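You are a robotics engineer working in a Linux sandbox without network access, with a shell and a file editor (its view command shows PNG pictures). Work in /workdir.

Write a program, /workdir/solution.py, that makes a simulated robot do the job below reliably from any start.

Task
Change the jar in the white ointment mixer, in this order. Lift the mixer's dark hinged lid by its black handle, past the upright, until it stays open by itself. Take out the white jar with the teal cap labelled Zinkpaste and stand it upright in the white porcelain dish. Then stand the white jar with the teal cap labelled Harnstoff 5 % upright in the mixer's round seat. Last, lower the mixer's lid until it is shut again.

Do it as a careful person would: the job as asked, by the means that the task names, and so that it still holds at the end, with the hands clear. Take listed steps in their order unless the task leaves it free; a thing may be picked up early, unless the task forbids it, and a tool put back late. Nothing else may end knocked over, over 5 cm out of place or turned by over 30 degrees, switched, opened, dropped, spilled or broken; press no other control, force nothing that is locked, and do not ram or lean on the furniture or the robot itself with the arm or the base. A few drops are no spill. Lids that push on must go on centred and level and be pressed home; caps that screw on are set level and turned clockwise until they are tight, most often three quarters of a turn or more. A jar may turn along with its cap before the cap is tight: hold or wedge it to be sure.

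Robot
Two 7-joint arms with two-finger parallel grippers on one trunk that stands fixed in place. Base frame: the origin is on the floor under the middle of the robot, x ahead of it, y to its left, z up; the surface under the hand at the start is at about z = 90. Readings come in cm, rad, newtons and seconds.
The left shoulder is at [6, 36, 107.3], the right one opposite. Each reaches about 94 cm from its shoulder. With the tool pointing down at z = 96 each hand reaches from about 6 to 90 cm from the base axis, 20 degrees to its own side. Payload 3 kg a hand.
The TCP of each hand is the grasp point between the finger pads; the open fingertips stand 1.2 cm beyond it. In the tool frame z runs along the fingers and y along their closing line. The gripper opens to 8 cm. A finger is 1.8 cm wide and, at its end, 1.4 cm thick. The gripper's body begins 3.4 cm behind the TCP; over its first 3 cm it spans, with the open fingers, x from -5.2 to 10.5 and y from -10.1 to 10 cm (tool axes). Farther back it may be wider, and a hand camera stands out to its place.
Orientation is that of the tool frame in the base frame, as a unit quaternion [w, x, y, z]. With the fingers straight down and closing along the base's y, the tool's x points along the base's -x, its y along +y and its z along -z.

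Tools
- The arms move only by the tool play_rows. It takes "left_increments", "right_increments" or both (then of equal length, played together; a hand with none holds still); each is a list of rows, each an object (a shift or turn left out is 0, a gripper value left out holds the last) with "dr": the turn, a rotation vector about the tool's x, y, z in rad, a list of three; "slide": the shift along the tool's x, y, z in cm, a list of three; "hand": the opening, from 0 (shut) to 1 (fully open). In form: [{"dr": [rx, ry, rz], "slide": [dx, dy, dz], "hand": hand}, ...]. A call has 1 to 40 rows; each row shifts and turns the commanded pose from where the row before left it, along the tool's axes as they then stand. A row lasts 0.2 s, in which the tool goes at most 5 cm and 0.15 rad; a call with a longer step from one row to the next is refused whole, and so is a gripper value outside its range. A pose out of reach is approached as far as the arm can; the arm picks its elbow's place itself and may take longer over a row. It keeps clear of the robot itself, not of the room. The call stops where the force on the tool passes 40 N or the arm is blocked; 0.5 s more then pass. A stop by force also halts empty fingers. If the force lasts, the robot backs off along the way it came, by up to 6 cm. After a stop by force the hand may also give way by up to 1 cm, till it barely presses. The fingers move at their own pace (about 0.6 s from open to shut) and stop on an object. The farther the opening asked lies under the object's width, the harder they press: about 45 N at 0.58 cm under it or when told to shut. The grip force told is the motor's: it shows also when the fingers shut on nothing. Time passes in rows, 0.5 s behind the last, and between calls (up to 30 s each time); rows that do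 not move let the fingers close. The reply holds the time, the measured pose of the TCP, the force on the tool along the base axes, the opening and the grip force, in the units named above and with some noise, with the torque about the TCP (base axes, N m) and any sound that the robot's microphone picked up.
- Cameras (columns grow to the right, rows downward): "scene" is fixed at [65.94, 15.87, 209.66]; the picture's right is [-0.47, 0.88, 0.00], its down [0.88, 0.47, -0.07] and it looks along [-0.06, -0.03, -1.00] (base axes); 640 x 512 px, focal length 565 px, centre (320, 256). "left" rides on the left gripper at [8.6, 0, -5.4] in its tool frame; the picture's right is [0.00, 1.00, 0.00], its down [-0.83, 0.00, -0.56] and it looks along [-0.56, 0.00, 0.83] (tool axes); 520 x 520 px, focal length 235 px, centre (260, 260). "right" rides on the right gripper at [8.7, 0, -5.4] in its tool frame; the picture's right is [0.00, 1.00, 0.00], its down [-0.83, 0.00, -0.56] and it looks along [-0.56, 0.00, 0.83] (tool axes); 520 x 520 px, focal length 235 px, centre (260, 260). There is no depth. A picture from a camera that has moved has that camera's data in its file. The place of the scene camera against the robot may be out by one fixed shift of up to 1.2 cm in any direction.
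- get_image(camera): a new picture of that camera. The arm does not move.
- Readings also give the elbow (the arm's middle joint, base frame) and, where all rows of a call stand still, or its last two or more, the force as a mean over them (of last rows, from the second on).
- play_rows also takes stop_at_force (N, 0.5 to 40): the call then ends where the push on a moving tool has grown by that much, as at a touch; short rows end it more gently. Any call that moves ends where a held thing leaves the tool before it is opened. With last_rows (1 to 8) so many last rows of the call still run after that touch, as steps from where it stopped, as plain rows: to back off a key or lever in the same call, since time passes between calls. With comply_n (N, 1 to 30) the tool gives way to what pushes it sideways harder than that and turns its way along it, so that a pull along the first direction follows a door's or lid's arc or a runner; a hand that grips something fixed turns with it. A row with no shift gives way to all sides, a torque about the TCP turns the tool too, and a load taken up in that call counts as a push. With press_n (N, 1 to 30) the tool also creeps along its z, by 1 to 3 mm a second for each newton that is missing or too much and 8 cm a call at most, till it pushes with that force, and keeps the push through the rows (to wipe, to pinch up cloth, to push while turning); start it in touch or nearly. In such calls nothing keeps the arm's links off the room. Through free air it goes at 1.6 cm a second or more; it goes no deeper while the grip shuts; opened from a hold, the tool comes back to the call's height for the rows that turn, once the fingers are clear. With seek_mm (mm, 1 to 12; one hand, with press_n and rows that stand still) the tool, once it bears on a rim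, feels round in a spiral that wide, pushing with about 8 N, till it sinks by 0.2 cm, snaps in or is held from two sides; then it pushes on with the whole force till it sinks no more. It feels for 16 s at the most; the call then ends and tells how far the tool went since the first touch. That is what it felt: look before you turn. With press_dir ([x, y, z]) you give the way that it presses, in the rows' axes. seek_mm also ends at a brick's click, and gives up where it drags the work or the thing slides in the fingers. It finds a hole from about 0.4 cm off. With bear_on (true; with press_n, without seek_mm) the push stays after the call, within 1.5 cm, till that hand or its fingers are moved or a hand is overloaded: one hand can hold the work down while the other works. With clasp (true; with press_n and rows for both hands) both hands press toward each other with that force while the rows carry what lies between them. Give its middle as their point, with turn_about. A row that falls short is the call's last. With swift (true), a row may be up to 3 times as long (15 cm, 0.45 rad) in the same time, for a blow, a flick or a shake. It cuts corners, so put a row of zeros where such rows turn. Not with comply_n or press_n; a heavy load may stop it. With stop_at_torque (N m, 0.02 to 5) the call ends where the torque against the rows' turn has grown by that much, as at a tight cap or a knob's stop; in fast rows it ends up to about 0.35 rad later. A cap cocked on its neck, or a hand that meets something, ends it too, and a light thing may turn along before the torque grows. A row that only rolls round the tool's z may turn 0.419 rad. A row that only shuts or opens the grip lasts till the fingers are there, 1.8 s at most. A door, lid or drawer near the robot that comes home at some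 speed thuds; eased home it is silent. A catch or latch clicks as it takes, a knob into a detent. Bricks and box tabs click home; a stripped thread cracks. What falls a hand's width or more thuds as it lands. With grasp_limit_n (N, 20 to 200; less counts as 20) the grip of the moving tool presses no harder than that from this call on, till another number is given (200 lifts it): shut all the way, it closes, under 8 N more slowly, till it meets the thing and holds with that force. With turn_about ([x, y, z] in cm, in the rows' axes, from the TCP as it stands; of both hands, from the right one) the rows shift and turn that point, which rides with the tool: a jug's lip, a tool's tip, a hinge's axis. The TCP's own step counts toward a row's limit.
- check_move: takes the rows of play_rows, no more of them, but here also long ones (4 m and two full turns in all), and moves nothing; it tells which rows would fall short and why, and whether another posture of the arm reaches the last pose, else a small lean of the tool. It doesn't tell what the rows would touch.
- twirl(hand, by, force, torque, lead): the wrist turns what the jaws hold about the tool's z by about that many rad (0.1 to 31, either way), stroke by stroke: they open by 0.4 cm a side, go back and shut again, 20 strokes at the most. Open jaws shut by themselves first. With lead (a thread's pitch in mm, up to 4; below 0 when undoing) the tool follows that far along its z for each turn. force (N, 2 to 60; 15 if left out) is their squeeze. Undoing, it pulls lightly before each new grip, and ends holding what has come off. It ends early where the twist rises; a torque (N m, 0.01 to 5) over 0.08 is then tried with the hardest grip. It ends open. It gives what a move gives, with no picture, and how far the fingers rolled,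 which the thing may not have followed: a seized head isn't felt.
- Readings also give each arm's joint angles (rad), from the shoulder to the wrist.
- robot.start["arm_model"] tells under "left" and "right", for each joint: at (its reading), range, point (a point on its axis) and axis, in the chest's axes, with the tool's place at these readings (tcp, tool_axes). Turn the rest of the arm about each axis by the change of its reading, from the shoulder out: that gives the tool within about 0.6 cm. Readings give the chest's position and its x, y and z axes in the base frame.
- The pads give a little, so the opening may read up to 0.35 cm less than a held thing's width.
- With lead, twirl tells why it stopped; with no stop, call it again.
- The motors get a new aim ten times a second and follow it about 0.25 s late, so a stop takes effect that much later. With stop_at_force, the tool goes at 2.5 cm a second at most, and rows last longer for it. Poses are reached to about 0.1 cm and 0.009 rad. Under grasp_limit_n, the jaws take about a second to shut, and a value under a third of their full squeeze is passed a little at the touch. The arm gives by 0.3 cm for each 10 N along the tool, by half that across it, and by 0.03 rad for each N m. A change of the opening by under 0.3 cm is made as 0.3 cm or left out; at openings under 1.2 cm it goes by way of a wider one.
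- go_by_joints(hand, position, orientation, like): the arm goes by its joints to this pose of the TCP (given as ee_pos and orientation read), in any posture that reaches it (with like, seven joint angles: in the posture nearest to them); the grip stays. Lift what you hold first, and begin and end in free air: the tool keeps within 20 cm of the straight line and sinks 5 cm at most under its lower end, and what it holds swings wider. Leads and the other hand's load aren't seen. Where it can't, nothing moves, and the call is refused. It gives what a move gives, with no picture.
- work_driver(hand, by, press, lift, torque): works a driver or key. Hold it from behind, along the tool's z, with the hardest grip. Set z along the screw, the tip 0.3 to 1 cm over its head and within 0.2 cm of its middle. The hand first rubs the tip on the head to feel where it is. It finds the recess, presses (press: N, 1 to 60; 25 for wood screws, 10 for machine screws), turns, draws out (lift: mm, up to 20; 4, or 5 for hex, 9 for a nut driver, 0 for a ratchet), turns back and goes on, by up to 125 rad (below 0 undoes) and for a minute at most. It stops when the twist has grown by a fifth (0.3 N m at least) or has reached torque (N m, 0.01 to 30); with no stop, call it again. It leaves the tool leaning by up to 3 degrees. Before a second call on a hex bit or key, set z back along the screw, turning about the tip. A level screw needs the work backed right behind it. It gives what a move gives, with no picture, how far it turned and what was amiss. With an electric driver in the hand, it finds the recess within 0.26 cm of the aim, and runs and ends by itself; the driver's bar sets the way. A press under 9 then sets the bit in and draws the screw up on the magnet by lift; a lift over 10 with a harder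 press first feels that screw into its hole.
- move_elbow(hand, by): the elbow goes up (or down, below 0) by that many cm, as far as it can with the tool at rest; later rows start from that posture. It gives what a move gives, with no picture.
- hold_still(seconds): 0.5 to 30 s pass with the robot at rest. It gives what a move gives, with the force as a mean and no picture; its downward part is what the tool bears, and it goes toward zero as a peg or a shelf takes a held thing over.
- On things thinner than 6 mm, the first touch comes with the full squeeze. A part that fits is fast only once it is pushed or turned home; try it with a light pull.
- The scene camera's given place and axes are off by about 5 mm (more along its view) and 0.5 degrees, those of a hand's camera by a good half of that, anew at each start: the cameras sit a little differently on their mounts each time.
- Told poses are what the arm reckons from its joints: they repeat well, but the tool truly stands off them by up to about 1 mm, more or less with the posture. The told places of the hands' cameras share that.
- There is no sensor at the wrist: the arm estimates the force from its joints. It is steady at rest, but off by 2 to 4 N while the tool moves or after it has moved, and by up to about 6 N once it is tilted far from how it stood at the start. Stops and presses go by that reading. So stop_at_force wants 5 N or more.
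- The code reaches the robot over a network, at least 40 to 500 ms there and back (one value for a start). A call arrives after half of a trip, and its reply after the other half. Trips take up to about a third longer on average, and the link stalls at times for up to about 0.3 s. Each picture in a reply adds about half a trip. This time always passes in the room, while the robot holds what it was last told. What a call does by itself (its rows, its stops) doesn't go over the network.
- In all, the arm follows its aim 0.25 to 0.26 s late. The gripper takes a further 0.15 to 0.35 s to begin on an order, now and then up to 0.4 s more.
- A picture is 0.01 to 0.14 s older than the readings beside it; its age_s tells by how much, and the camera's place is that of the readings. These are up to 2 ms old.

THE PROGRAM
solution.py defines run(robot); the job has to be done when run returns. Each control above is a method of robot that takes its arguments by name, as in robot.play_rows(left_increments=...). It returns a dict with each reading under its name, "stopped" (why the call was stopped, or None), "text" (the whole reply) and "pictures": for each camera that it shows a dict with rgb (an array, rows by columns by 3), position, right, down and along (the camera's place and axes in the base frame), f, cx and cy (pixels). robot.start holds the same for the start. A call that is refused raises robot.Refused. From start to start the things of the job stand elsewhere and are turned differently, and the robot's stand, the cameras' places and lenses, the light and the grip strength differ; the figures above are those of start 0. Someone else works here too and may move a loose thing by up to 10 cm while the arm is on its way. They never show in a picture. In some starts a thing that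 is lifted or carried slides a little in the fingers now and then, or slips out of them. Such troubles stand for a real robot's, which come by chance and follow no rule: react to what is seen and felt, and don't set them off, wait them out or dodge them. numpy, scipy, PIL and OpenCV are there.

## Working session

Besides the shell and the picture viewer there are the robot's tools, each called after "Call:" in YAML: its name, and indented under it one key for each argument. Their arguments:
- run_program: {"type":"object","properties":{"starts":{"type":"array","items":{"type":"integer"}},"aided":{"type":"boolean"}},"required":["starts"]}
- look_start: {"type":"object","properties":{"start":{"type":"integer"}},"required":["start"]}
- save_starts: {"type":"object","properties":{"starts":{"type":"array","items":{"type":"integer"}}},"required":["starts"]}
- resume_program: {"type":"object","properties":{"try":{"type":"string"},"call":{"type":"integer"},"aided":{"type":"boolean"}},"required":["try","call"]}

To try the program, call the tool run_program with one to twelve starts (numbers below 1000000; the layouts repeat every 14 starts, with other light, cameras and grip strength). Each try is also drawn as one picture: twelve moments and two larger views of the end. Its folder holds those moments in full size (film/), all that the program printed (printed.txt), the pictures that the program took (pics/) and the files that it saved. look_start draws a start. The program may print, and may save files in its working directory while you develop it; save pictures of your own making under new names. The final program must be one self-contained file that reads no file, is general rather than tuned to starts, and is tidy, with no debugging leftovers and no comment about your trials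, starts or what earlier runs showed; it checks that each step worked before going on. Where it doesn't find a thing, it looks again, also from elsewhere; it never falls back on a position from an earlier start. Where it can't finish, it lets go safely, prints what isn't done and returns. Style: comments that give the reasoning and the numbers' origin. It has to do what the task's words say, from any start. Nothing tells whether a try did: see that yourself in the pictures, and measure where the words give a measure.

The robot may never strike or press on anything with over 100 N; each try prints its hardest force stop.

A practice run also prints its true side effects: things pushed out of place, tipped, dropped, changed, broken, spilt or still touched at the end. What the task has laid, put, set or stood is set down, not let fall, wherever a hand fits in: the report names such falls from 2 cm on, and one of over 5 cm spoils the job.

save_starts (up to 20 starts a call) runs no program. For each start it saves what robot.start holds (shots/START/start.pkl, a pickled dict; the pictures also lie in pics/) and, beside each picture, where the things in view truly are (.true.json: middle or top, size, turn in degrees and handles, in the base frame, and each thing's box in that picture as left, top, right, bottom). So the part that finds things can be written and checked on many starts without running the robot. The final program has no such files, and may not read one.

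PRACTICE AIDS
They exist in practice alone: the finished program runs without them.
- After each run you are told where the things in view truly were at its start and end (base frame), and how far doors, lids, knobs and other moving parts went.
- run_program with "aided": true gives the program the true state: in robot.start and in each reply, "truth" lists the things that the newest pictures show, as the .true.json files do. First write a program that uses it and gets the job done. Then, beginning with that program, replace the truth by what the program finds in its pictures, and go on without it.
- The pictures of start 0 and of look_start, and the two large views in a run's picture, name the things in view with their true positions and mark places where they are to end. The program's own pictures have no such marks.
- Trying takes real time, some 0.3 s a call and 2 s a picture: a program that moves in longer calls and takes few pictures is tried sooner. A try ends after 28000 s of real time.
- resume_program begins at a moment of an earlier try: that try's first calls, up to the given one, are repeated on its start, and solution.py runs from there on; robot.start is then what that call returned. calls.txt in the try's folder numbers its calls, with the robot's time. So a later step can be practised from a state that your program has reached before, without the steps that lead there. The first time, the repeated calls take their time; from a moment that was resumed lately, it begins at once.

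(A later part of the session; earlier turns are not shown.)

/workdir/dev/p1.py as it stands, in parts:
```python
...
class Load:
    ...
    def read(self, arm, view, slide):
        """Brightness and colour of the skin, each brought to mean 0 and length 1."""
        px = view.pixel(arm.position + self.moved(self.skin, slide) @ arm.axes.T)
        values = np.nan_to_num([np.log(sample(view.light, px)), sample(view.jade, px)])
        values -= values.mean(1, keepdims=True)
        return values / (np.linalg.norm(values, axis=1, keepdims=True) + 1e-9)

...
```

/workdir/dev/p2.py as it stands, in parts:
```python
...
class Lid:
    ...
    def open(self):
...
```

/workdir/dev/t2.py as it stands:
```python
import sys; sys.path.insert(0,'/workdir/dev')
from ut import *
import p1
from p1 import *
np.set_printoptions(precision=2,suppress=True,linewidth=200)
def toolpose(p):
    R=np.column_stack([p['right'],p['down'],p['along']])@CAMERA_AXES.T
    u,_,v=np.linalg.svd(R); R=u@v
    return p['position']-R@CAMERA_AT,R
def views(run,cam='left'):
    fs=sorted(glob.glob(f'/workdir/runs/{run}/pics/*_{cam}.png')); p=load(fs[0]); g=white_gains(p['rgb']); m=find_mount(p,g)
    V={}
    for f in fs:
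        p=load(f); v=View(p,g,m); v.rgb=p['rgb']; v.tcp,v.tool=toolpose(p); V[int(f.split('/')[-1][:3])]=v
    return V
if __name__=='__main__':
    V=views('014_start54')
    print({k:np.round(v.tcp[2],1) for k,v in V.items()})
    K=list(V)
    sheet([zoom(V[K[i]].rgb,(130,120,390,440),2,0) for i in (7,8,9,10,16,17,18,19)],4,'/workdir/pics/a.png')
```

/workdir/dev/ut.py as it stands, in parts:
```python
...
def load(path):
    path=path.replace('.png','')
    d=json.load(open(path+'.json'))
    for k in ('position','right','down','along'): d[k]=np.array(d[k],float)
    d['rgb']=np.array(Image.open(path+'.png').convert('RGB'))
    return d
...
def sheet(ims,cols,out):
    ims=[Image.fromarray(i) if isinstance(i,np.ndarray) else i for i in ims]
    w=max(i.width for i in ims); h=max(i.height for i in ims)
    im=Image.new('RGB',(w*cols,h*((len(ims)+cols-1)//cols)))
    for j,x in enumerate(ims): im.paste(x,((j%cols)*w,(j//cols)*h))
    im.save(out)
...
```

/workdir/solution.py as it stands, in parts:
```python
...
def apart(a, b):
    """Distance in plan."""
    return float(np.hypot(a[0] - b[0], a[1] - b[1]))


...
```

Call:
run_program:
  starts: [104,105,106,107,108,109,110,111,112,113,114,115]

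```text
start 104: the program ran to its end; ended at 174 s after 80 calls; force stops 0; side effects: none; picture: runs/048_start104/film.png
truly, at the start (base frame, cm): ointment mixer lid middle [72.3, 25.0, 109.6], turned to -0.0 degrees (shut 0.0, open 100.0); catch dish top [69.7, -5.0, 90.7], turned 132.0 degrees; mixing jar middle [48.0, 6.0, 93.6], turned -90.0 degrees; hotplate stirrer heat dial middle [59.5, -23.3, 98.0], turned to 0.0 degrees (shut 0.0, open 240.0); lid middle [48.0, 6.0, 96.8], turned -90.0 degrees
truly, at the end (base frame, cm): ointment mixer lid middle [72.3, 25.0, 109.6], turned to -0.0 degrees (shut 0.0, open 100.0); mixing jar middle [69.6, -4.9, 94.3], turned -110.0 degrees; catch dish top [69.7, -5.0, 90.7], turned 132.0 degrees; ointment mixer start key middle [58.0, 23.0, 100.1], slid to -0.0 (shut 0.0, open 0.2)
truly, parts that move: ointment mixer lid turns from 0 (shut) to 100 (open) degrees: -0 at the start, -0 to 100 on the way, -0 at the end; hotplate stirrer heat dial turns from 0 (shut) to 240 (open) degrees: 0 at the start, 0 to 0 on the way, 0 at the end; ointment mixer stop key slides from 0 (shut) to 2 (open) mm: -0 at the start, -0 to -0 on the way, -0 at the end; ointment mixer start key slides from 0 (shut) to 2 (open) mm: -0 at the start, -0 to -0 on the way, -0 at the end; ointment mixer power switch turns from -12 (shut) to 12 (open) degrees: -12 at the start, -12 to -12 on the way, -12 at the end; ointment mixer time dial turns from 0 (shut) to 180 (open) degrees: 0 at the start, 0 to 0 on the way, 0 at the end; making bench first unit first drawer slides from 0 (shut) to 430 (open) mm: 0 at the start, 0 to 0 on the way, 0 at the end; mixer cup turns from 0 (shut) to 360 (open) degrees: -0 at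 the start, -0 to 0.2 on the way, 0.2 at the end
The jar is changed and the lid is shut.

start 105: the program ran to its end; ended at 149 s after 80 calls; force stops 0; side effects: none; picture: runs/048_start105/film.png
truly, at the start (base frame, cm): ointment mixer lid middle [72.3, 25.0, 109.6], turned to -0.0 degrees (shut 0.0, open 100.0); catch dish top [61.2, -0.5, 90.7], turned -66.0 degrees; mixing jar middle [48.0, 6.0, 93.6], turned -90.0 degrees; urea jar middle [91.4, 40.6, 148.3], turned -99.0 degrees
truly, at the end (base frame, cm): ointment mixer lid middle [72.3, 25.0, 109.6], turned to -0.0 degrees (shut 0.0, open 100.0); mixing jar middle [61.1, -0.3, 94.3], turned -130.0 degrees; catch dish top [61.2, -0.5, 90.7], turned -66.0 degrees; ointment mixer start key middle [58.0, 23.0, 100.1], slid to -0.0 (shut 0.0, open 0.2)
truly, parts that move: ointment mixer lid turns from 0 (shut) to 100 (open) degrees: -0 at the start, -0 to 100 on the way, -0 at the end; ointment mixer stop key slides from 0 (shut) to 2 (open) mm: -0 at the start, -0 to -0 on the way, -0 at the end; ointment mixer start key slides from 0 (shut) to 2 (open) mm: -0 at the start, -0 to -0 on the way, -0 at the end; ointment mixer power switch turns from -12 (shut) to 12 (open) degrees: -12 at the start, -12 to -12 on the way, -12 at the end; ointment mixer time dial turns from 0 (shut) to 180 (open) degrees: 0 at the start, 0 to 0 on the way, 0 at the end; making bench first unit first drawer slides from 0 (shut) to 430 (open) mm: 0 at the start, 0 to 0 on the way, 0 at the end; mixer cup turns from 0 (shut) to 360 (open) degrees: -0 at the start, -0.4 to -0 on the way, -0.4 at the end; hotplate stirrer heat dial turns from 0 (shut) to 240 (open) degrees: 0 at the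 start, 0 to 0 on the way, 0 at the end
The jar is changed and the lid is shut.

start 106: the program ran to its end; ended at 153 s after 80 calls; force stops 0; side effects: none; picture: runs/048_start106/film.png
truly, at the start (base frame, cm): ointment mixer lid middle [72.3, 30.0, 109.6], turned to -0.0 degrees (shut 0.0, open 100.0); catch dish top [84.7, 1.7, 90.7], turned 105.0 degrees; mixing jar middle [48.0, 11.0, 93.6], turned -90.0 degrees; ointment mixer start key middle [58.0, 28.0, 100.1], slid to -0.0 (shut 0.0, open 0.2)
truly, at the end (base frame, cm): ointment mixer lid middle [72.3, 30.0, 109.6], turned to -0.0 degrees (shut 0.0, open 100.0); mixing jar middle [84.5, 1.6, 94.3], turned -89.0 degrees; catch dish top [84.7, 1.7, 90.7], turned 105.0 degrees; ointment mixer start key middle [58.0, 28.0, 100.1], slid to -0.0 (shut 0.0, open 0.2); ointment mixer stop key middle [58.0, 23.5, 100.1], slid to -0.0 (shut 0.0, open 0.2)
truly, parts that move: ointment mixer lid turns from 0 (shut) to 100 (open) degrees: -0 at the start, -0 to 100 on the way, -0 at the end; ointment mixer start key slides from 0 (shut) to 2 (open) mm: -0 at the start, -0 to -0 on the way, -0 at the end; ointment mixer stop key slides from 0 (shut) to 2 (open) mm: -0 at the start, -0 to -0 on the way, -0 at the end; ointment mixer power switch turns from -12 (shut) to 12 (open) degrees: -12 at the start, -12 to -12 on the way, -12 at the end; ointment mixer time dial turns from 0 (shut) to 180 (open) degrees: 0 at the start, 0 to 0 on the way, 0 at the end; making bench first unit first drawer slides from 0 (shut) to 430 (open) mm: 0 at the start, 0 to 0 on the way, 0 at the end; mixer cup turns from 0 (shut) to 360 (open) degrees: -0 at the start, -0.1 to -0 on the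 way, -0.1 at the end; hotplate stirrer heat dial turns from 0 (shut) to 240 (open) degrees: 0 at the start, 0 to 0 on the way, 0 at the end
The jar is changed and the lid is shut.

start 107: the program ran to its end; ended at 175 s after 99 calls; force stops 0; side effects: none; picture: runs/048_start107/film.png
truly, at the start (base frame, cm): ointment mixer lid middle [72.3, 35.0, 109.6], turned to -0.0 degrees (shut 0.0, open 100.0); catch dish top [67.8, 7.7, 90.7], turned -151.0 degrees; mixing jar middle [48.0, 16.0, 93.6], turned -90.0 degrees
truly, at the end (base frame, cm): ointment mixer lid middle [72.3, 35.0, 109.6], turned to -0.0 degrees (shut 0.0, open 100.0); mixing jar middle [67.8, 7.8, 94.3], turned -110.0 degrees; catch dish top [67.8, 7.7, 90.7], turned -151.0 degrees; ointment mixer start key middle [58.0, 33.0, 100.1], slid to -0.0 (shut 0.0, open 0.2); ointment mixer stop key middle [58.0, 28.5, 100.1], slid to -0.0 (shut 0.0, open 0.2); ointment mixer power switch middle [57.9, 23.5, 100.3], turned to -12.0 degrees (shut -12.0, open 12.0)
truly, parts that move: ointment mixer lid turns from 0 (shut) to 100 (open) degrees: -0 at the start, -0 to 100 on the way, -0 at the end; ointment mixer stop key slides from 0 (shut) to 2 (open) mm: -0 at the start, -0 to -0 on the way, -0 at the end; ointment mixer start key slides from 0 (shut) to 2 (open) mm: -0 at the start, -0 to -0 on the way, -0 at the end; ointment mixer power switch turns from -12 (shut) to 12 (open) degrees: -12 at the start, -12 to -12 on the way, -12 at the end; ointment mixer time dial turns from 0 (shut) to 180 (open) degrees: 0 at the start, 0 to 0 on the way, 0 at the end; making bench first unit first drawer slides from 0 (shut) to 430 (open) mm: 0 at the start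, 0 to 0 on the way, 0 at the end; mixer cup turns from 0 (shut) to 360 (open) degrees: 0 at the start, 0 to 0 on the way, -0 at the end; hotplate stirrer heat dial turns from 0 (shut) to 240 (open) degrees: 0 at the start, 0 to 0 on the way, 0 at the end
The jar slipped from the fingers.
The jar is changed and the lid is shut.

start 108: the program ran to its end; ended at 187 s after 89 calls; force stops 0; side effects: none; picture: runs/048_start108/film.png
truly, at the start (base frame, cm): ointment mixer lid middle [77.3, 30.0, 109.6], turned to -0.0 degrees (shut 0.0, open 100.0); catch dish top [65.5, -5.6, 90.7], turned -91.0 degrees; mixing jar middle [53.0, 11.0, 93.6], turned -90.0 degrees
truly, at the end (base frame, cm): ointment mixer lid middle [77.3, 30.0, 109.6], turned to -0.0 degrees (shut 0.0, open 100.0); mixing jar middle [65.4, -5.5, 94.3], turned -130.0 degrees; catch dish top [65.5, -5.6, 90.7], turned -91.0 degrees
truly, parts that move: ointment mixer lid turns from 0 (shut) to 100 (open) degrees: -0 at the start, -0 to 100 on the way, -0 at the end; ointment mixer stop key slides from 0 (shut) to 2 (open) mm: -0 at the start, -0 to -0 on the way, -0 at the end; ointment mixer start key slides from 0 (shut) to 2 (open) mm: -0 at the start, -0 to -0 on the way, -0 at the end; ointment mixer power switch turns from -12 (shut) to 12 (open) degrees: -12 at the start, -12 to -12 on the way, -12 at the end; ointment mixer time dial turns from 0 (shut) to 180 (open) degrees: 0 at the start, 0 to 0 on the way, 0 at the end; making bench first unit first drawer slides from 0 (shut) to 430 (open) mm: 0 at the start, 0 to 0 on the way, 0 at the end; mixer cup turns from 0 (shut) to 360 (open) degrees: -0 at the start, -0.1 to -0 on the way, -0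 at the end; hotplate stirrer heat dial turns from 0 (shut) to 240 (open) degrees: 0 at the start, 0 to 0 on the way, 0 at the end
The jar is changed and the lid is shut.

start 109: the program ran to its end; ended at 180 s after 80 calls; force stops 0; side effects: none; picture: runs/048_start109/film.png
truly, at the start (base frame, cm): ointment mixer lid middle [72.3, 30.0, 109.6], turned to -0.0 degrees (shut 0.0, open 100.0); catch dish top [73.2, 5.1, 90.7], turned -42.0 degrees; mixing jar middle [48.0, 11.0, 93.6], turned -90.0 degrees; ointment mixer start key middle [58.0, 28.0, 100.1], slid to -0.0 (shut 0.0, open 0.2)
truly, at the end (base frame, cm): ointment mixer lid middle [72.3, 30.0, 109.6], turned to -0.0 degrees (shut 0.0, open 100.0); mixing jar middle [73.1, 4.9, 94.3], turned -39.0 degrees; catch dish top [73.2, 5.1, 90.7], turned -42.0 degrees; ointment mixer start key middle [58.0, 28.0, 100.1], slid to -0.0 (shut 0.0, open 0.2); ointment mixer stop key middle [58.0, 23.5, 100.1], slid to -0.0 (shut 0.0, open 0.2)
truly, parts that move: ointment mixer lid turns from 0 (shut) to 100 (open) degrees: -0 at the start, -0 to 100 on the way, -0 at the end; ointment mixer start key slides from 0 (shut) to 2 (open) mm: -0 at the start, -0 to -0 on the way, -0 at the end; ointment mixer stop key slides from 0 (shut) to 2 (open) mm: -0 at the start, -0 to -0 on the way, -0 at the end; ointment mixer power switch turns from -12 (shut) to 12 (open) degrees: -12 at the start, -12 to -12 on the way, -12 at the end; ointment mixer time dial turns from 0 (shut) to 180 (open) degrees: 0 at the start, 0 to 0 on the way, 0 at the end; making bench first unit first drawer slides from 0 (shut) to 430 (open) mm: 0 at the start, 0 to 0 on the way, 0 at the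 end; mixer cup turns from 0 (shut) to 360 (open) degrees: -0 at the start, -0.1 to -0 on the way, -0.1 at the end; hotplate stirrer heat dial turns from 0 (shut) to 240 (open) degrees: 0 at the start, 0 to 0 on the way, 0 at the end
The jar is changed and the lid is shut.

start 110: the program ran to its end; ended at 177 s after 80 calls; force stops 0; side effects: none; picture: runs/048_start110/film.png
truly, at the start (base frame, cm): ointment mixer lid middle [72.3, 25.0, 109.6], turned to -0.0 degrees (shut 0.0, open 100.0); catch dish top [81.8, -9.9, 90.7], turned 76.0 degrees; mixing jar middle [48.0, 6.0, 93.6], turned -90.0 degrees; lid middle [48.0, 6.0, 96.8], turned -90.0 degrees; ointment mixer power switch middle [57.9, 13.5, 100.3], turned to -12.0 degrees (shut -12.0, open 12.0)
truly, at the end (base frame, cm): ointment mixer lid middle [72.3, 25.0, 109.6], turned to -0.0 degrees (shut 0.0, open 100.0); mixing jar middle [81.6, -9.8, 94.3], turned -110.0 degrees; catch dish top [81.8, -9.9, 90.7], turned 76.0 degrees; ointment mixer start key middle [58.0, 23.0, 100.1], slid to -0.0 (shut 0.0, open 0.2)
truly, parts that move: ointment mixer lid turns from 0 (shut) to 100 (open) degrees: -0 at the start, -0 to 100 on the way, -0 at the end; ointment mixer power switch turns from -12 (shut) to 12 (open) degrees: -12 at the start, -12 to -12 on the way, -12 at the end; ointment mixer stop key slides from 0 (shut) to 2 (open) mm: -0 at the start, -0 to -0 on the way, -0 at the end; ointment mixer start key slides from 0 (shut) to 2 (open) mm: -0 at the start, -0 to -0 on the way, -0 at the end; ointment mixer time dial turns from 0 (shut) to 180 (open) degrees: 0 at the start, 0 to 0 on the way, 0 at the end; making bench first unit first drawer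 slides from 0 (shut) to 430 (open) mm: 0 at the start, 0 to 0 on the way, 0 at the end; mixer cup turns from 0 (shut) to 360 (open) degrees: -0 at the start, -0.5 to -0 on the way, -0.5 at the end; hotplate stirrer heat dial turns from 0 (shut) to 240 (open) degrees: 0 at the start, 0 to 0 on the way, 0 at the end
The jar is changed and the lid is shut.

start 111: the program ran to its end; ended at 178 s after 80 calls; force stops 0; side effects: none; picture: runs/048_start111/film.png
truly, at the start (base frame, cm): ointment mixer lid middle [72.3, 25.0, 109.6], turned to -0.0 degrees (shut 0.0, open 100.0); catch dish top [70.0, -4.6, 90.7], turned -143.0 degrees; mixing jar middle [48.0, 6.0, 93.6], turned -90.0 degrees
truly, at the end (base frame, cm): ointment mixer lid middle [72.3, 25.0, 109.6], turned to -0.0 degrees (shut 0.0, open 100.0); mixing jar middle [70.0, -4.5, 94.3], turned -110.0 degrees; catch dish top [70.0, -4.6, 90.7], turned -143.0 degrees; ointment mixer start key middle [58.0, 23.0, 100.1], slid to -0.0 (shut 0.0, open 0.2)
truly, parts that move: ointment mixer lid turns from 0 (shut) to 100 (open) degrees: -0 at the start, -0 to 100 on the way, -0 at the end; ointment mixer stop key slides from 0 (shut) to 2 (open) mm: -0 at the start, -0 to -0 on the way, -0 at the end; ointment mixer start key slides from 0 (shut) to 2 (open) mm: -0 at the start, -0 to -0 on the way, -0 at the end; ointment mixer power switch turns from -12 (shut) to 12 (open) degrees: -12 at the start, -12 to -12 on the way, -12 at the end; ointment mixer time dial turns from 0 (shut) to 180 (open) degrees: 0 at the start, 0 to 0 on the way, 0 at the end; making bench first unit first drawer slides from 0 (shut) to 430 (open) mm: 0 at the start, 0 to 0 on the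 way, 0 at the end; mixer cup turns from 0 (shut) to 360 (open) degrees: 0 at the start, 0 to 0.1 on the way, 0.1 at the end; hotplate stirrer heat dial turns from 0 (shut) to 240 (open) degrees: 0 at the start, 0 to 0 on the way, 0 at the end
The jar is changed and the lid is shut.

start 112: the program ran to its end; ended at 182 s after 80 calls; force stops 0; side effects: none; picture: runs/048_start112/film.png
truly, at the start (base frame, cm): ointment mixer lid middle [72.3, 30.0, 109.6], turned to -0.0 degrees (shut 0.0, open 100.0); catch dish top [82.6, -4.1, 90.7], turned 18.0 degrees; mixing jar middle [48.0, 11.0, 93.6], turned -90.0 degrees; lid middle [48.0, 11.0, 96.8], turned -90.0 degrees
truly, at the end (base frame, cm): ointment mixer lid middle [72.3, 30.0, 109.6], turned to -0.0 degrees (shut 0.0, open 100.0); mixing jar middle [82.5, -4.0, 94.3], turned -110.0 degrees; catch dish top [82.6, -4.1, 90.7], turned 18.0 degrees; ointment mixer start key middle [58.0, 28.0, 100.1], slid to -0.0 (shut 0.0, open 0.2); ointment mixer stop key middle [58.0, 23.5, 100.1], slid to -0.0 (shut 0.0, open 0.2)
truly, parts that move: ointment mixer lid turns from 0 (shut) to 100 (open) degrees: -0 at the start, -0 to 100 on the way, -0 at the end; ointment mixer stop key slides from 0 (shut) to 2 (open) mm: -0 at the start, -0 to -0 on the way, -0 at the end; ointment mixer start key slides from 0 (shut) to 2 (open) mm: -0 at the start, -0 to -0 on the way, -0 at the end; ointment mixer power switch turns from -12 (shut) to 12 (open) degrees: -12 at the start, -12 to -12 on the way, -12 at the end; ointment mixer time dial turns from 0 (shut) to 180 (open) degrees: 0 at the start, 0 to 0 on the way, 0 at the end; making bench first unit first drawer slides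 from 0 (shut) to 430 (open) mm: 0 at the start, 0 to 0 on the way, 0 at the end; mixer cup turns from 0 (shut) to 360 (open) degrees: -0 at the start, -0.2 to -0 on the way, -0.2 at the end; hotplate stirrer heat dial turns from 0 (shut) to 240 (open) degrees: 0 at the start, 0 to 0 on the way, 0 at the end
The jar is changed and the lid is shut.

start 113: the program ran to its end; ended at 177 s after 80 calls; force stops 0; side effects: none; picture: runs/048_start113/film.png
truly, at the start (base frame, cm): ointment mixer lid middle [72.3, 25.0, 109.6], turned to -0.0 degrees (shut 0.0, open 100.0); catch dish top [72.8, -1.3, 90.7], turned 12.0 degrees; mixing jar middle [48.0, 6.0, 93.6], turned -90.0 degrees; hotplate stirrer heat dial middle [59.5, -23.3, 98.0], turned to 0.0 degrees (shut 0.0, open 240.0); lid middle [48.0, 6.0, 96.8], turned -90.0 degrees
truly, at the end (base frame, cm): ointment mixer lid middle [72.3, 25.0, 109.6], turned to -0.0 degrees (shut 0.0, open 100.0); mixing jar middle [72.6, -1.3, 94.3], turned -120.0 degrees; catch dish top [72.8, -1.3, 90.7], turned 12.0 degrees; ointment mixer start key middle [58.0, 23.0, 100.1], slid to -0.0 (shut 0.0, open 0.2)
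truly, parts that move: ointment mixer lid turns from 0 (shut) to 100 (open) degrees: -0 at the start, -0 to 100 on the way, -0 at the end; hotplate stirrer heat dial turns from 0 (shut) to 240 (open) degrees: 0 at the start, 0 to 0 on the way, 0 at the end; ointment mixer stop key slides from 0 (shut) to 2 (open) mm: -0 at the start, -0 to -0 on the way, -0 at the end; ointment mixer start key slides from 0 (shut) to 2 (open) mm: -0 at the start, -0 to -0 on the way, -0 at the end; ointment mixer power switch turns from -12 (shut) to 12 (open) degrees: -12 at the start, -12 to -12 on the way, -12 at the end; ointment mixer time dial turns from 0 (shut) to 180 (open) degrees: 0 at the start, 0 to 0 on the way, 0 at the end; making bench first unit first drawer slides from 0 (shut) to 430 (open) mm: 0 at the start, 0 to 0 on the way, 0 at the end; mixer cup turns from 0 (shut) to 360 (open) degrees: -0 at the start, -0 to -0 on the way, -0 at the end
The jar is changed and the lid is shut.

start 114: the program ran to its end; ended at 135 s after 69 calls; force stops 0; side effects: cream jar on the floor; cream jar/cap on the floor; picture: runs/048_start114/film.png
truly, at the start (base frame, cm): ointment mixer lid middle [72.3, 25.0, 109.6], turned to -0.0 degrees (shut 0.0, open 100.0); catch dish top [69.8, -3.5, 90.7], turned -176.0 degrees; mixing jar middle [48.0, 6.0, 93.6], turned -90.0 degrees; lid middle [48.0, 6.0, 96.8], turned -90.0 degrees
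truly, at the end (base frame, cm): ointment mixer lid middle [89.5, 25.0, 115.8], turned to 100.0 degrees (shut 0.0, open 100.0); mixing jar middle [69.8, -3.5, 94.3], turned -105.0 degrees; catch dish top [69.8, -3.5, 90.7], turned -176.0 degrees; mixing jar middle [36.3, -6.5, 3.9], turned 120.0 degrees; mixer cup seat top [71.5, 25.0, 101.7], turned -90.0 degrees; ointment mixer start key middle [58.0, 23.0, 100.1], slid to -0.0 (shut 0.0, open 0.2); ointment mixer stop key middle [58.0, 18.5, 100.1], slid to -0.0 (shut 0.0, open 0.2); ointment mixer power switch middle [57.9, 13.5, 100.3], turned to -12.0 degrees (shut -12.0, open 12.0); ointment mixer time dial middle [54.0, 19.0, 96.0], turned to 0.0 degrees (shut 0.0, open 180.0); mixer cup middle [71.5, 25.0, 101.4], turned to 0.0 degrees (shut 0.0, open 360.0)
truly, parts that move: ointment mixer lid turns from 0 (shut) to 100 (open) degrees: -0 at the start, -0 to 100 on the way, 100 at the end; ointment mixer stop key slides from 0 (shut) to 2 (open) mm: -0 at the start, -0 to -0 on the way, -0 at the end; ointment mixer start key slides from 0 (shut) to 2 (open) mm: -0 at the start, -0 to -0 on the way, -0 at the end; ointment mixer power switch turns from -12 (shut) to 12 (open) degrees: -12 at the start, -12 to -12 on the way, -12 at the end; ointment mixer time dial turns from 0 (shut) to 180 (open) degrees: 0 at the start, 0 to 0 on the way, 0 at the end; making bench first unit first drawer slides from 0 (shut) to 430 (open) mm: 0 at the start, 0 to 0 on the way, 0 at the end; mixer cup turns from 0 (shut) to 360 (open) degrees: -0 at the start, -0 to -0 on the way, 0 at the end; hotplate stirrer heat dial turns from 0 (shut) to 240 (open) degrees: 0 at the start, 0 to 0 on the way, 0 at the end
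The jar slipped from the fingers.
Stopped: the jar is nowhere to be seen. Not done: stand the Harnstoff jar in the seat; shut the lid.

start 115: the program ran to its end; ended at 161 s after 80 calls; force stops 0; side effects: none; picture: runs/048_start115/film.png
truly, at the start (base frame, cm): ointment mixer lid middle [72.3, 25.0, 109.6], turned to -0.0 degrees (shut 0.0, open 100.0); catch dish top [68.2, -3.4, 90.7], turned 49.0 degrees; mixing jar middle [48.0, 6.0, 93.6], turned -90.0 degrees
truly, at the end (base frame, cm): ointment mixer lid middle [72.3, 25.0, 109.6], turned to -0.0 degrees (shut 0.0, open 100.0); mixing jar middle [68.1, -3.4, 94.3], turned -110.0 degrees; catch dish top [68.2, -3.4, 90.7], turned 49.0 degrees; ointment mixer start key middle [58.0, 23.0, 100.1], slid to -0.0 (shut 0.0, open 0.2)
truly, parts that move: ointment mixer lid turns from 0 (shut) to 100 (open) degrees: -0 at the start, -0 to 100 on the way, -0 at the end; ointment mixer stop key slides from 0 (shut) to 2 (open) mm: -0 at the start, -0 to -0 on the way, -0 at the end; ointment mixer start key slides from 0 (shut) to 2 (open) mm: -0 at the start, -0 to -0 on the way, -0 at the end; ointment mixer power switch turns from -12 (shut) to 12 (open) degrees: -12 at the start, -12 to -12 on the way, -12 at the end; ointment mixer time dial turns from 0 (shut) to 180 (open) degrees: 0 at the start, 0 to 0 on the way, 0 at the end; making bench first unit first drawer slides from 0 (shut) to 430 (open) mm: 0 at the start, 0 to 0 on the way, 0 at the end; mixer cup turns from 0 (shut) to 360 (open) degrees: 0 at the start, 0 to 0.2 on the way, 0.2 at the end; hotplate stirrer heat dial turns from 0 (shut) to 240 (open) degrees: 0 at the start, 0 to 0 on the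 way, 0 at the end
The jar is changed and the lid is shut.
```

```bash
cd /workdir; cp solution.py dev/solution_v6_clean.py; sed -n 40,56p runs/048_start114/calls.txt | tr '\n' ';'; cd dev; cat > t29.py <<'E'
from t2 import *
V=views('048_start114'); K=[k for k,v in V.items() if apart(v.tcp,[48,6])<2]
print([(k,V[k].tcp) for k in K])
sheet([cv2.resize(V[k].rgb,None,fx=.7,fy=.7) for k in K[-3:]],3,'/workdir/pics/a.png')
V=views('048_start107'); print([(k,v.tcp.round(0).tolist()) for k,v in V.items()][6:30])
E
python t29.py; grep -n hold_still ../runs/048_start107/calls.txt
```

```text
40 87.0 s get_image;41 90.1 s play_rows;42 90.5 s get_image;43 93.6 s play_rows;44 94.1 s get_image;45 96.5 s play_rows;46 96.9 s get_image;47 99.1 s play_rows;48 100.6 s hold_still;49 102.6 s play_rows;50 104.6 s play_rows;51 105.0 s get_image;52 105.6 s get_image;53 109.0 s play_rows;54 109.4 s get_image;55 111.4 s play_rows;56 111.8 s get_image;[(53, array([ 47.97,   6.03, 104.2 ])), (55, array([47.98,  6.03, 99.63])), (58, array([48.02,  5.99, 95.01])), (60, array([48.02,  5.99, 95.01])), (67, array([ 47.93,   6.05, 111.13]))]
[(25, [71.0, 35.0, 116.0]), (28, [71.0, 35.0, 111.0]), (30, [71.0, 35.0, 107.0]), (32, [71.0, 35.0, 107.0]), (39, [71.0, 35.0, 123.0]), (41, [75.0, 42.0, 117.0]), (43, [68.0, 35.0, 117.0]), (46, [75.0, 28.0, 117.0]), (48, [72.0, 35.0, 116.0]), (51, [72.0, 35.0, 111.0]), (53, [72.0, 35.0, 107.0]), (55, [71.0, 35.0, 107.0]), (58, [71.0, 35.0, 114.0]), (60, [68.0, 8.0, 105.0]), (63, [68.0, 8.0, 100.0]), (65, [68.0, 8.0, 96.0]), (70, [68.0, 8.0, 105.0]), (73, [48.0, 16.0, 104.0]), (75, [48.0, 16.0, 100.0]), (78, [48.0, 16.0, 95.0]), (80, [48.0, 16.0, 95.0]), (82, [48.0, 16.0, 102.0]), (85, [72.0, 35.0, 116.0]), (87, [71.0, 35.0, 111.0])]
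27:27 54.9 s hold_still
```

View /workdir/pics/a.png

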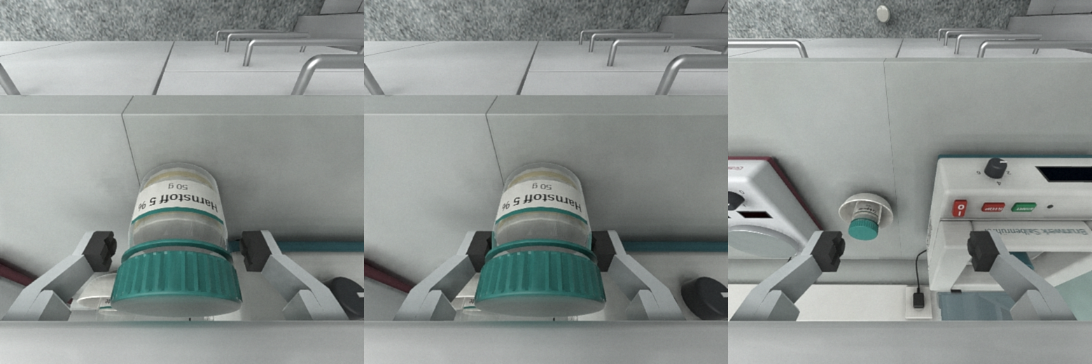

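```bash
cd /workdir/dev; cat > t30.py <<'E'
from t2 import *
import os
ims=[]
for d in sorted(glob.glob('/workdir/runs/%s_*'%sys.argv[1])):
    if 'is changed' not in open(d+'/printed.txt').read(): continue
    fs=sorted(glob.glob(d+'/pics/*_left.png')); P=[]
    for f in fs:
        p=json.load(open(f[:-3]+'json')); p={k:np.array(p[k],float) for k in('position','right','down','along')}; P.append(toolpose(p)[0])
    low=[i for i,p in enumerate(P) if p[0]>68 and p[1]>22 and 104<p[2]<110.5][-1]
    a,b=(load(fs[i])['rgb'] for i in (low,low+1))
    im=np.vstack([cv2.resize(a[200:460,150:370][::-1,::-1],(176,208)),cv2.resize(b[100:320,150:370],(176,176))]).copy()
    cv2.putText(im,d.split('start')[-1],(3,200),0,0.6,(255,255,0),2); ims.append(im)
sheet(ims,6,'/workdir/pics/a.png')
E
python t30.py 048
```

```text
(no output)
```

View /workdir/pics/a.png

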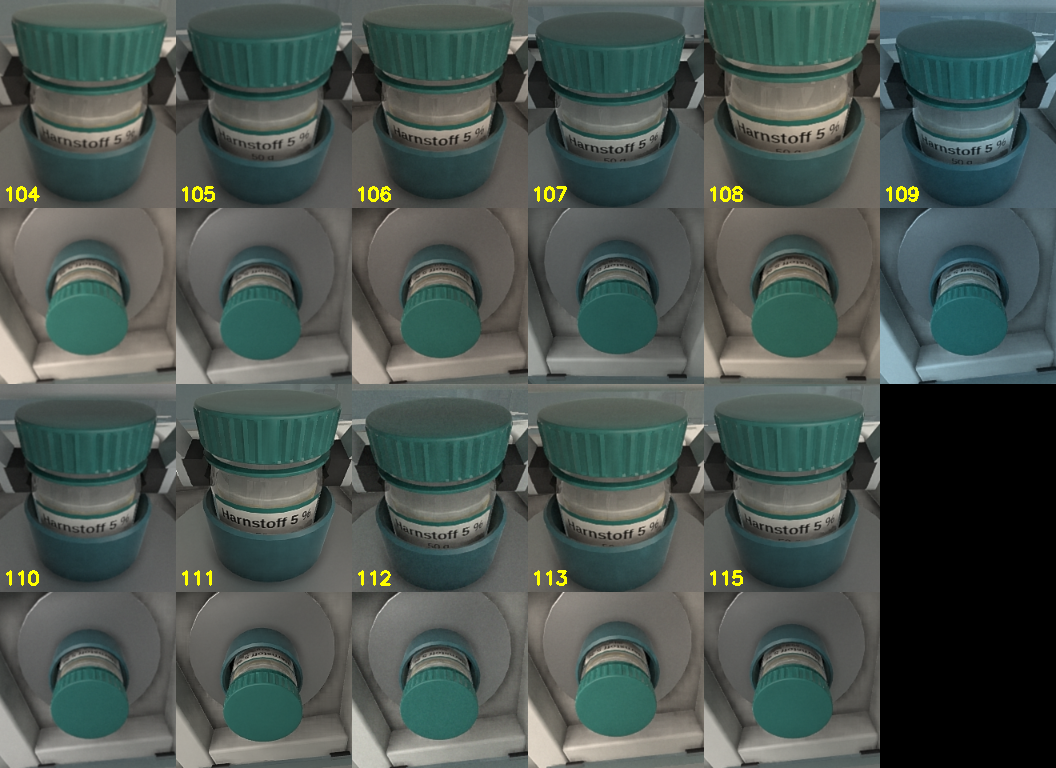

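```bash
cd /workdir; cmp solution.py dev/solution_v6_clean.py && echo same; wc solution.py; python -c "import ast;ast.parse(open('solution.py').read());print('ok')"; grep -n "open(\|truth\|imwrite\|\.save(\|pickle" solution.py; ls; ls -d tries/* 2>/dev/null | tail -15
```

```text
same
 1292  8734 66734 solution.py
ok
781:    def open(self):
1259:        lid.open()
dev
pics
runs
shots
solution.py
start0
```

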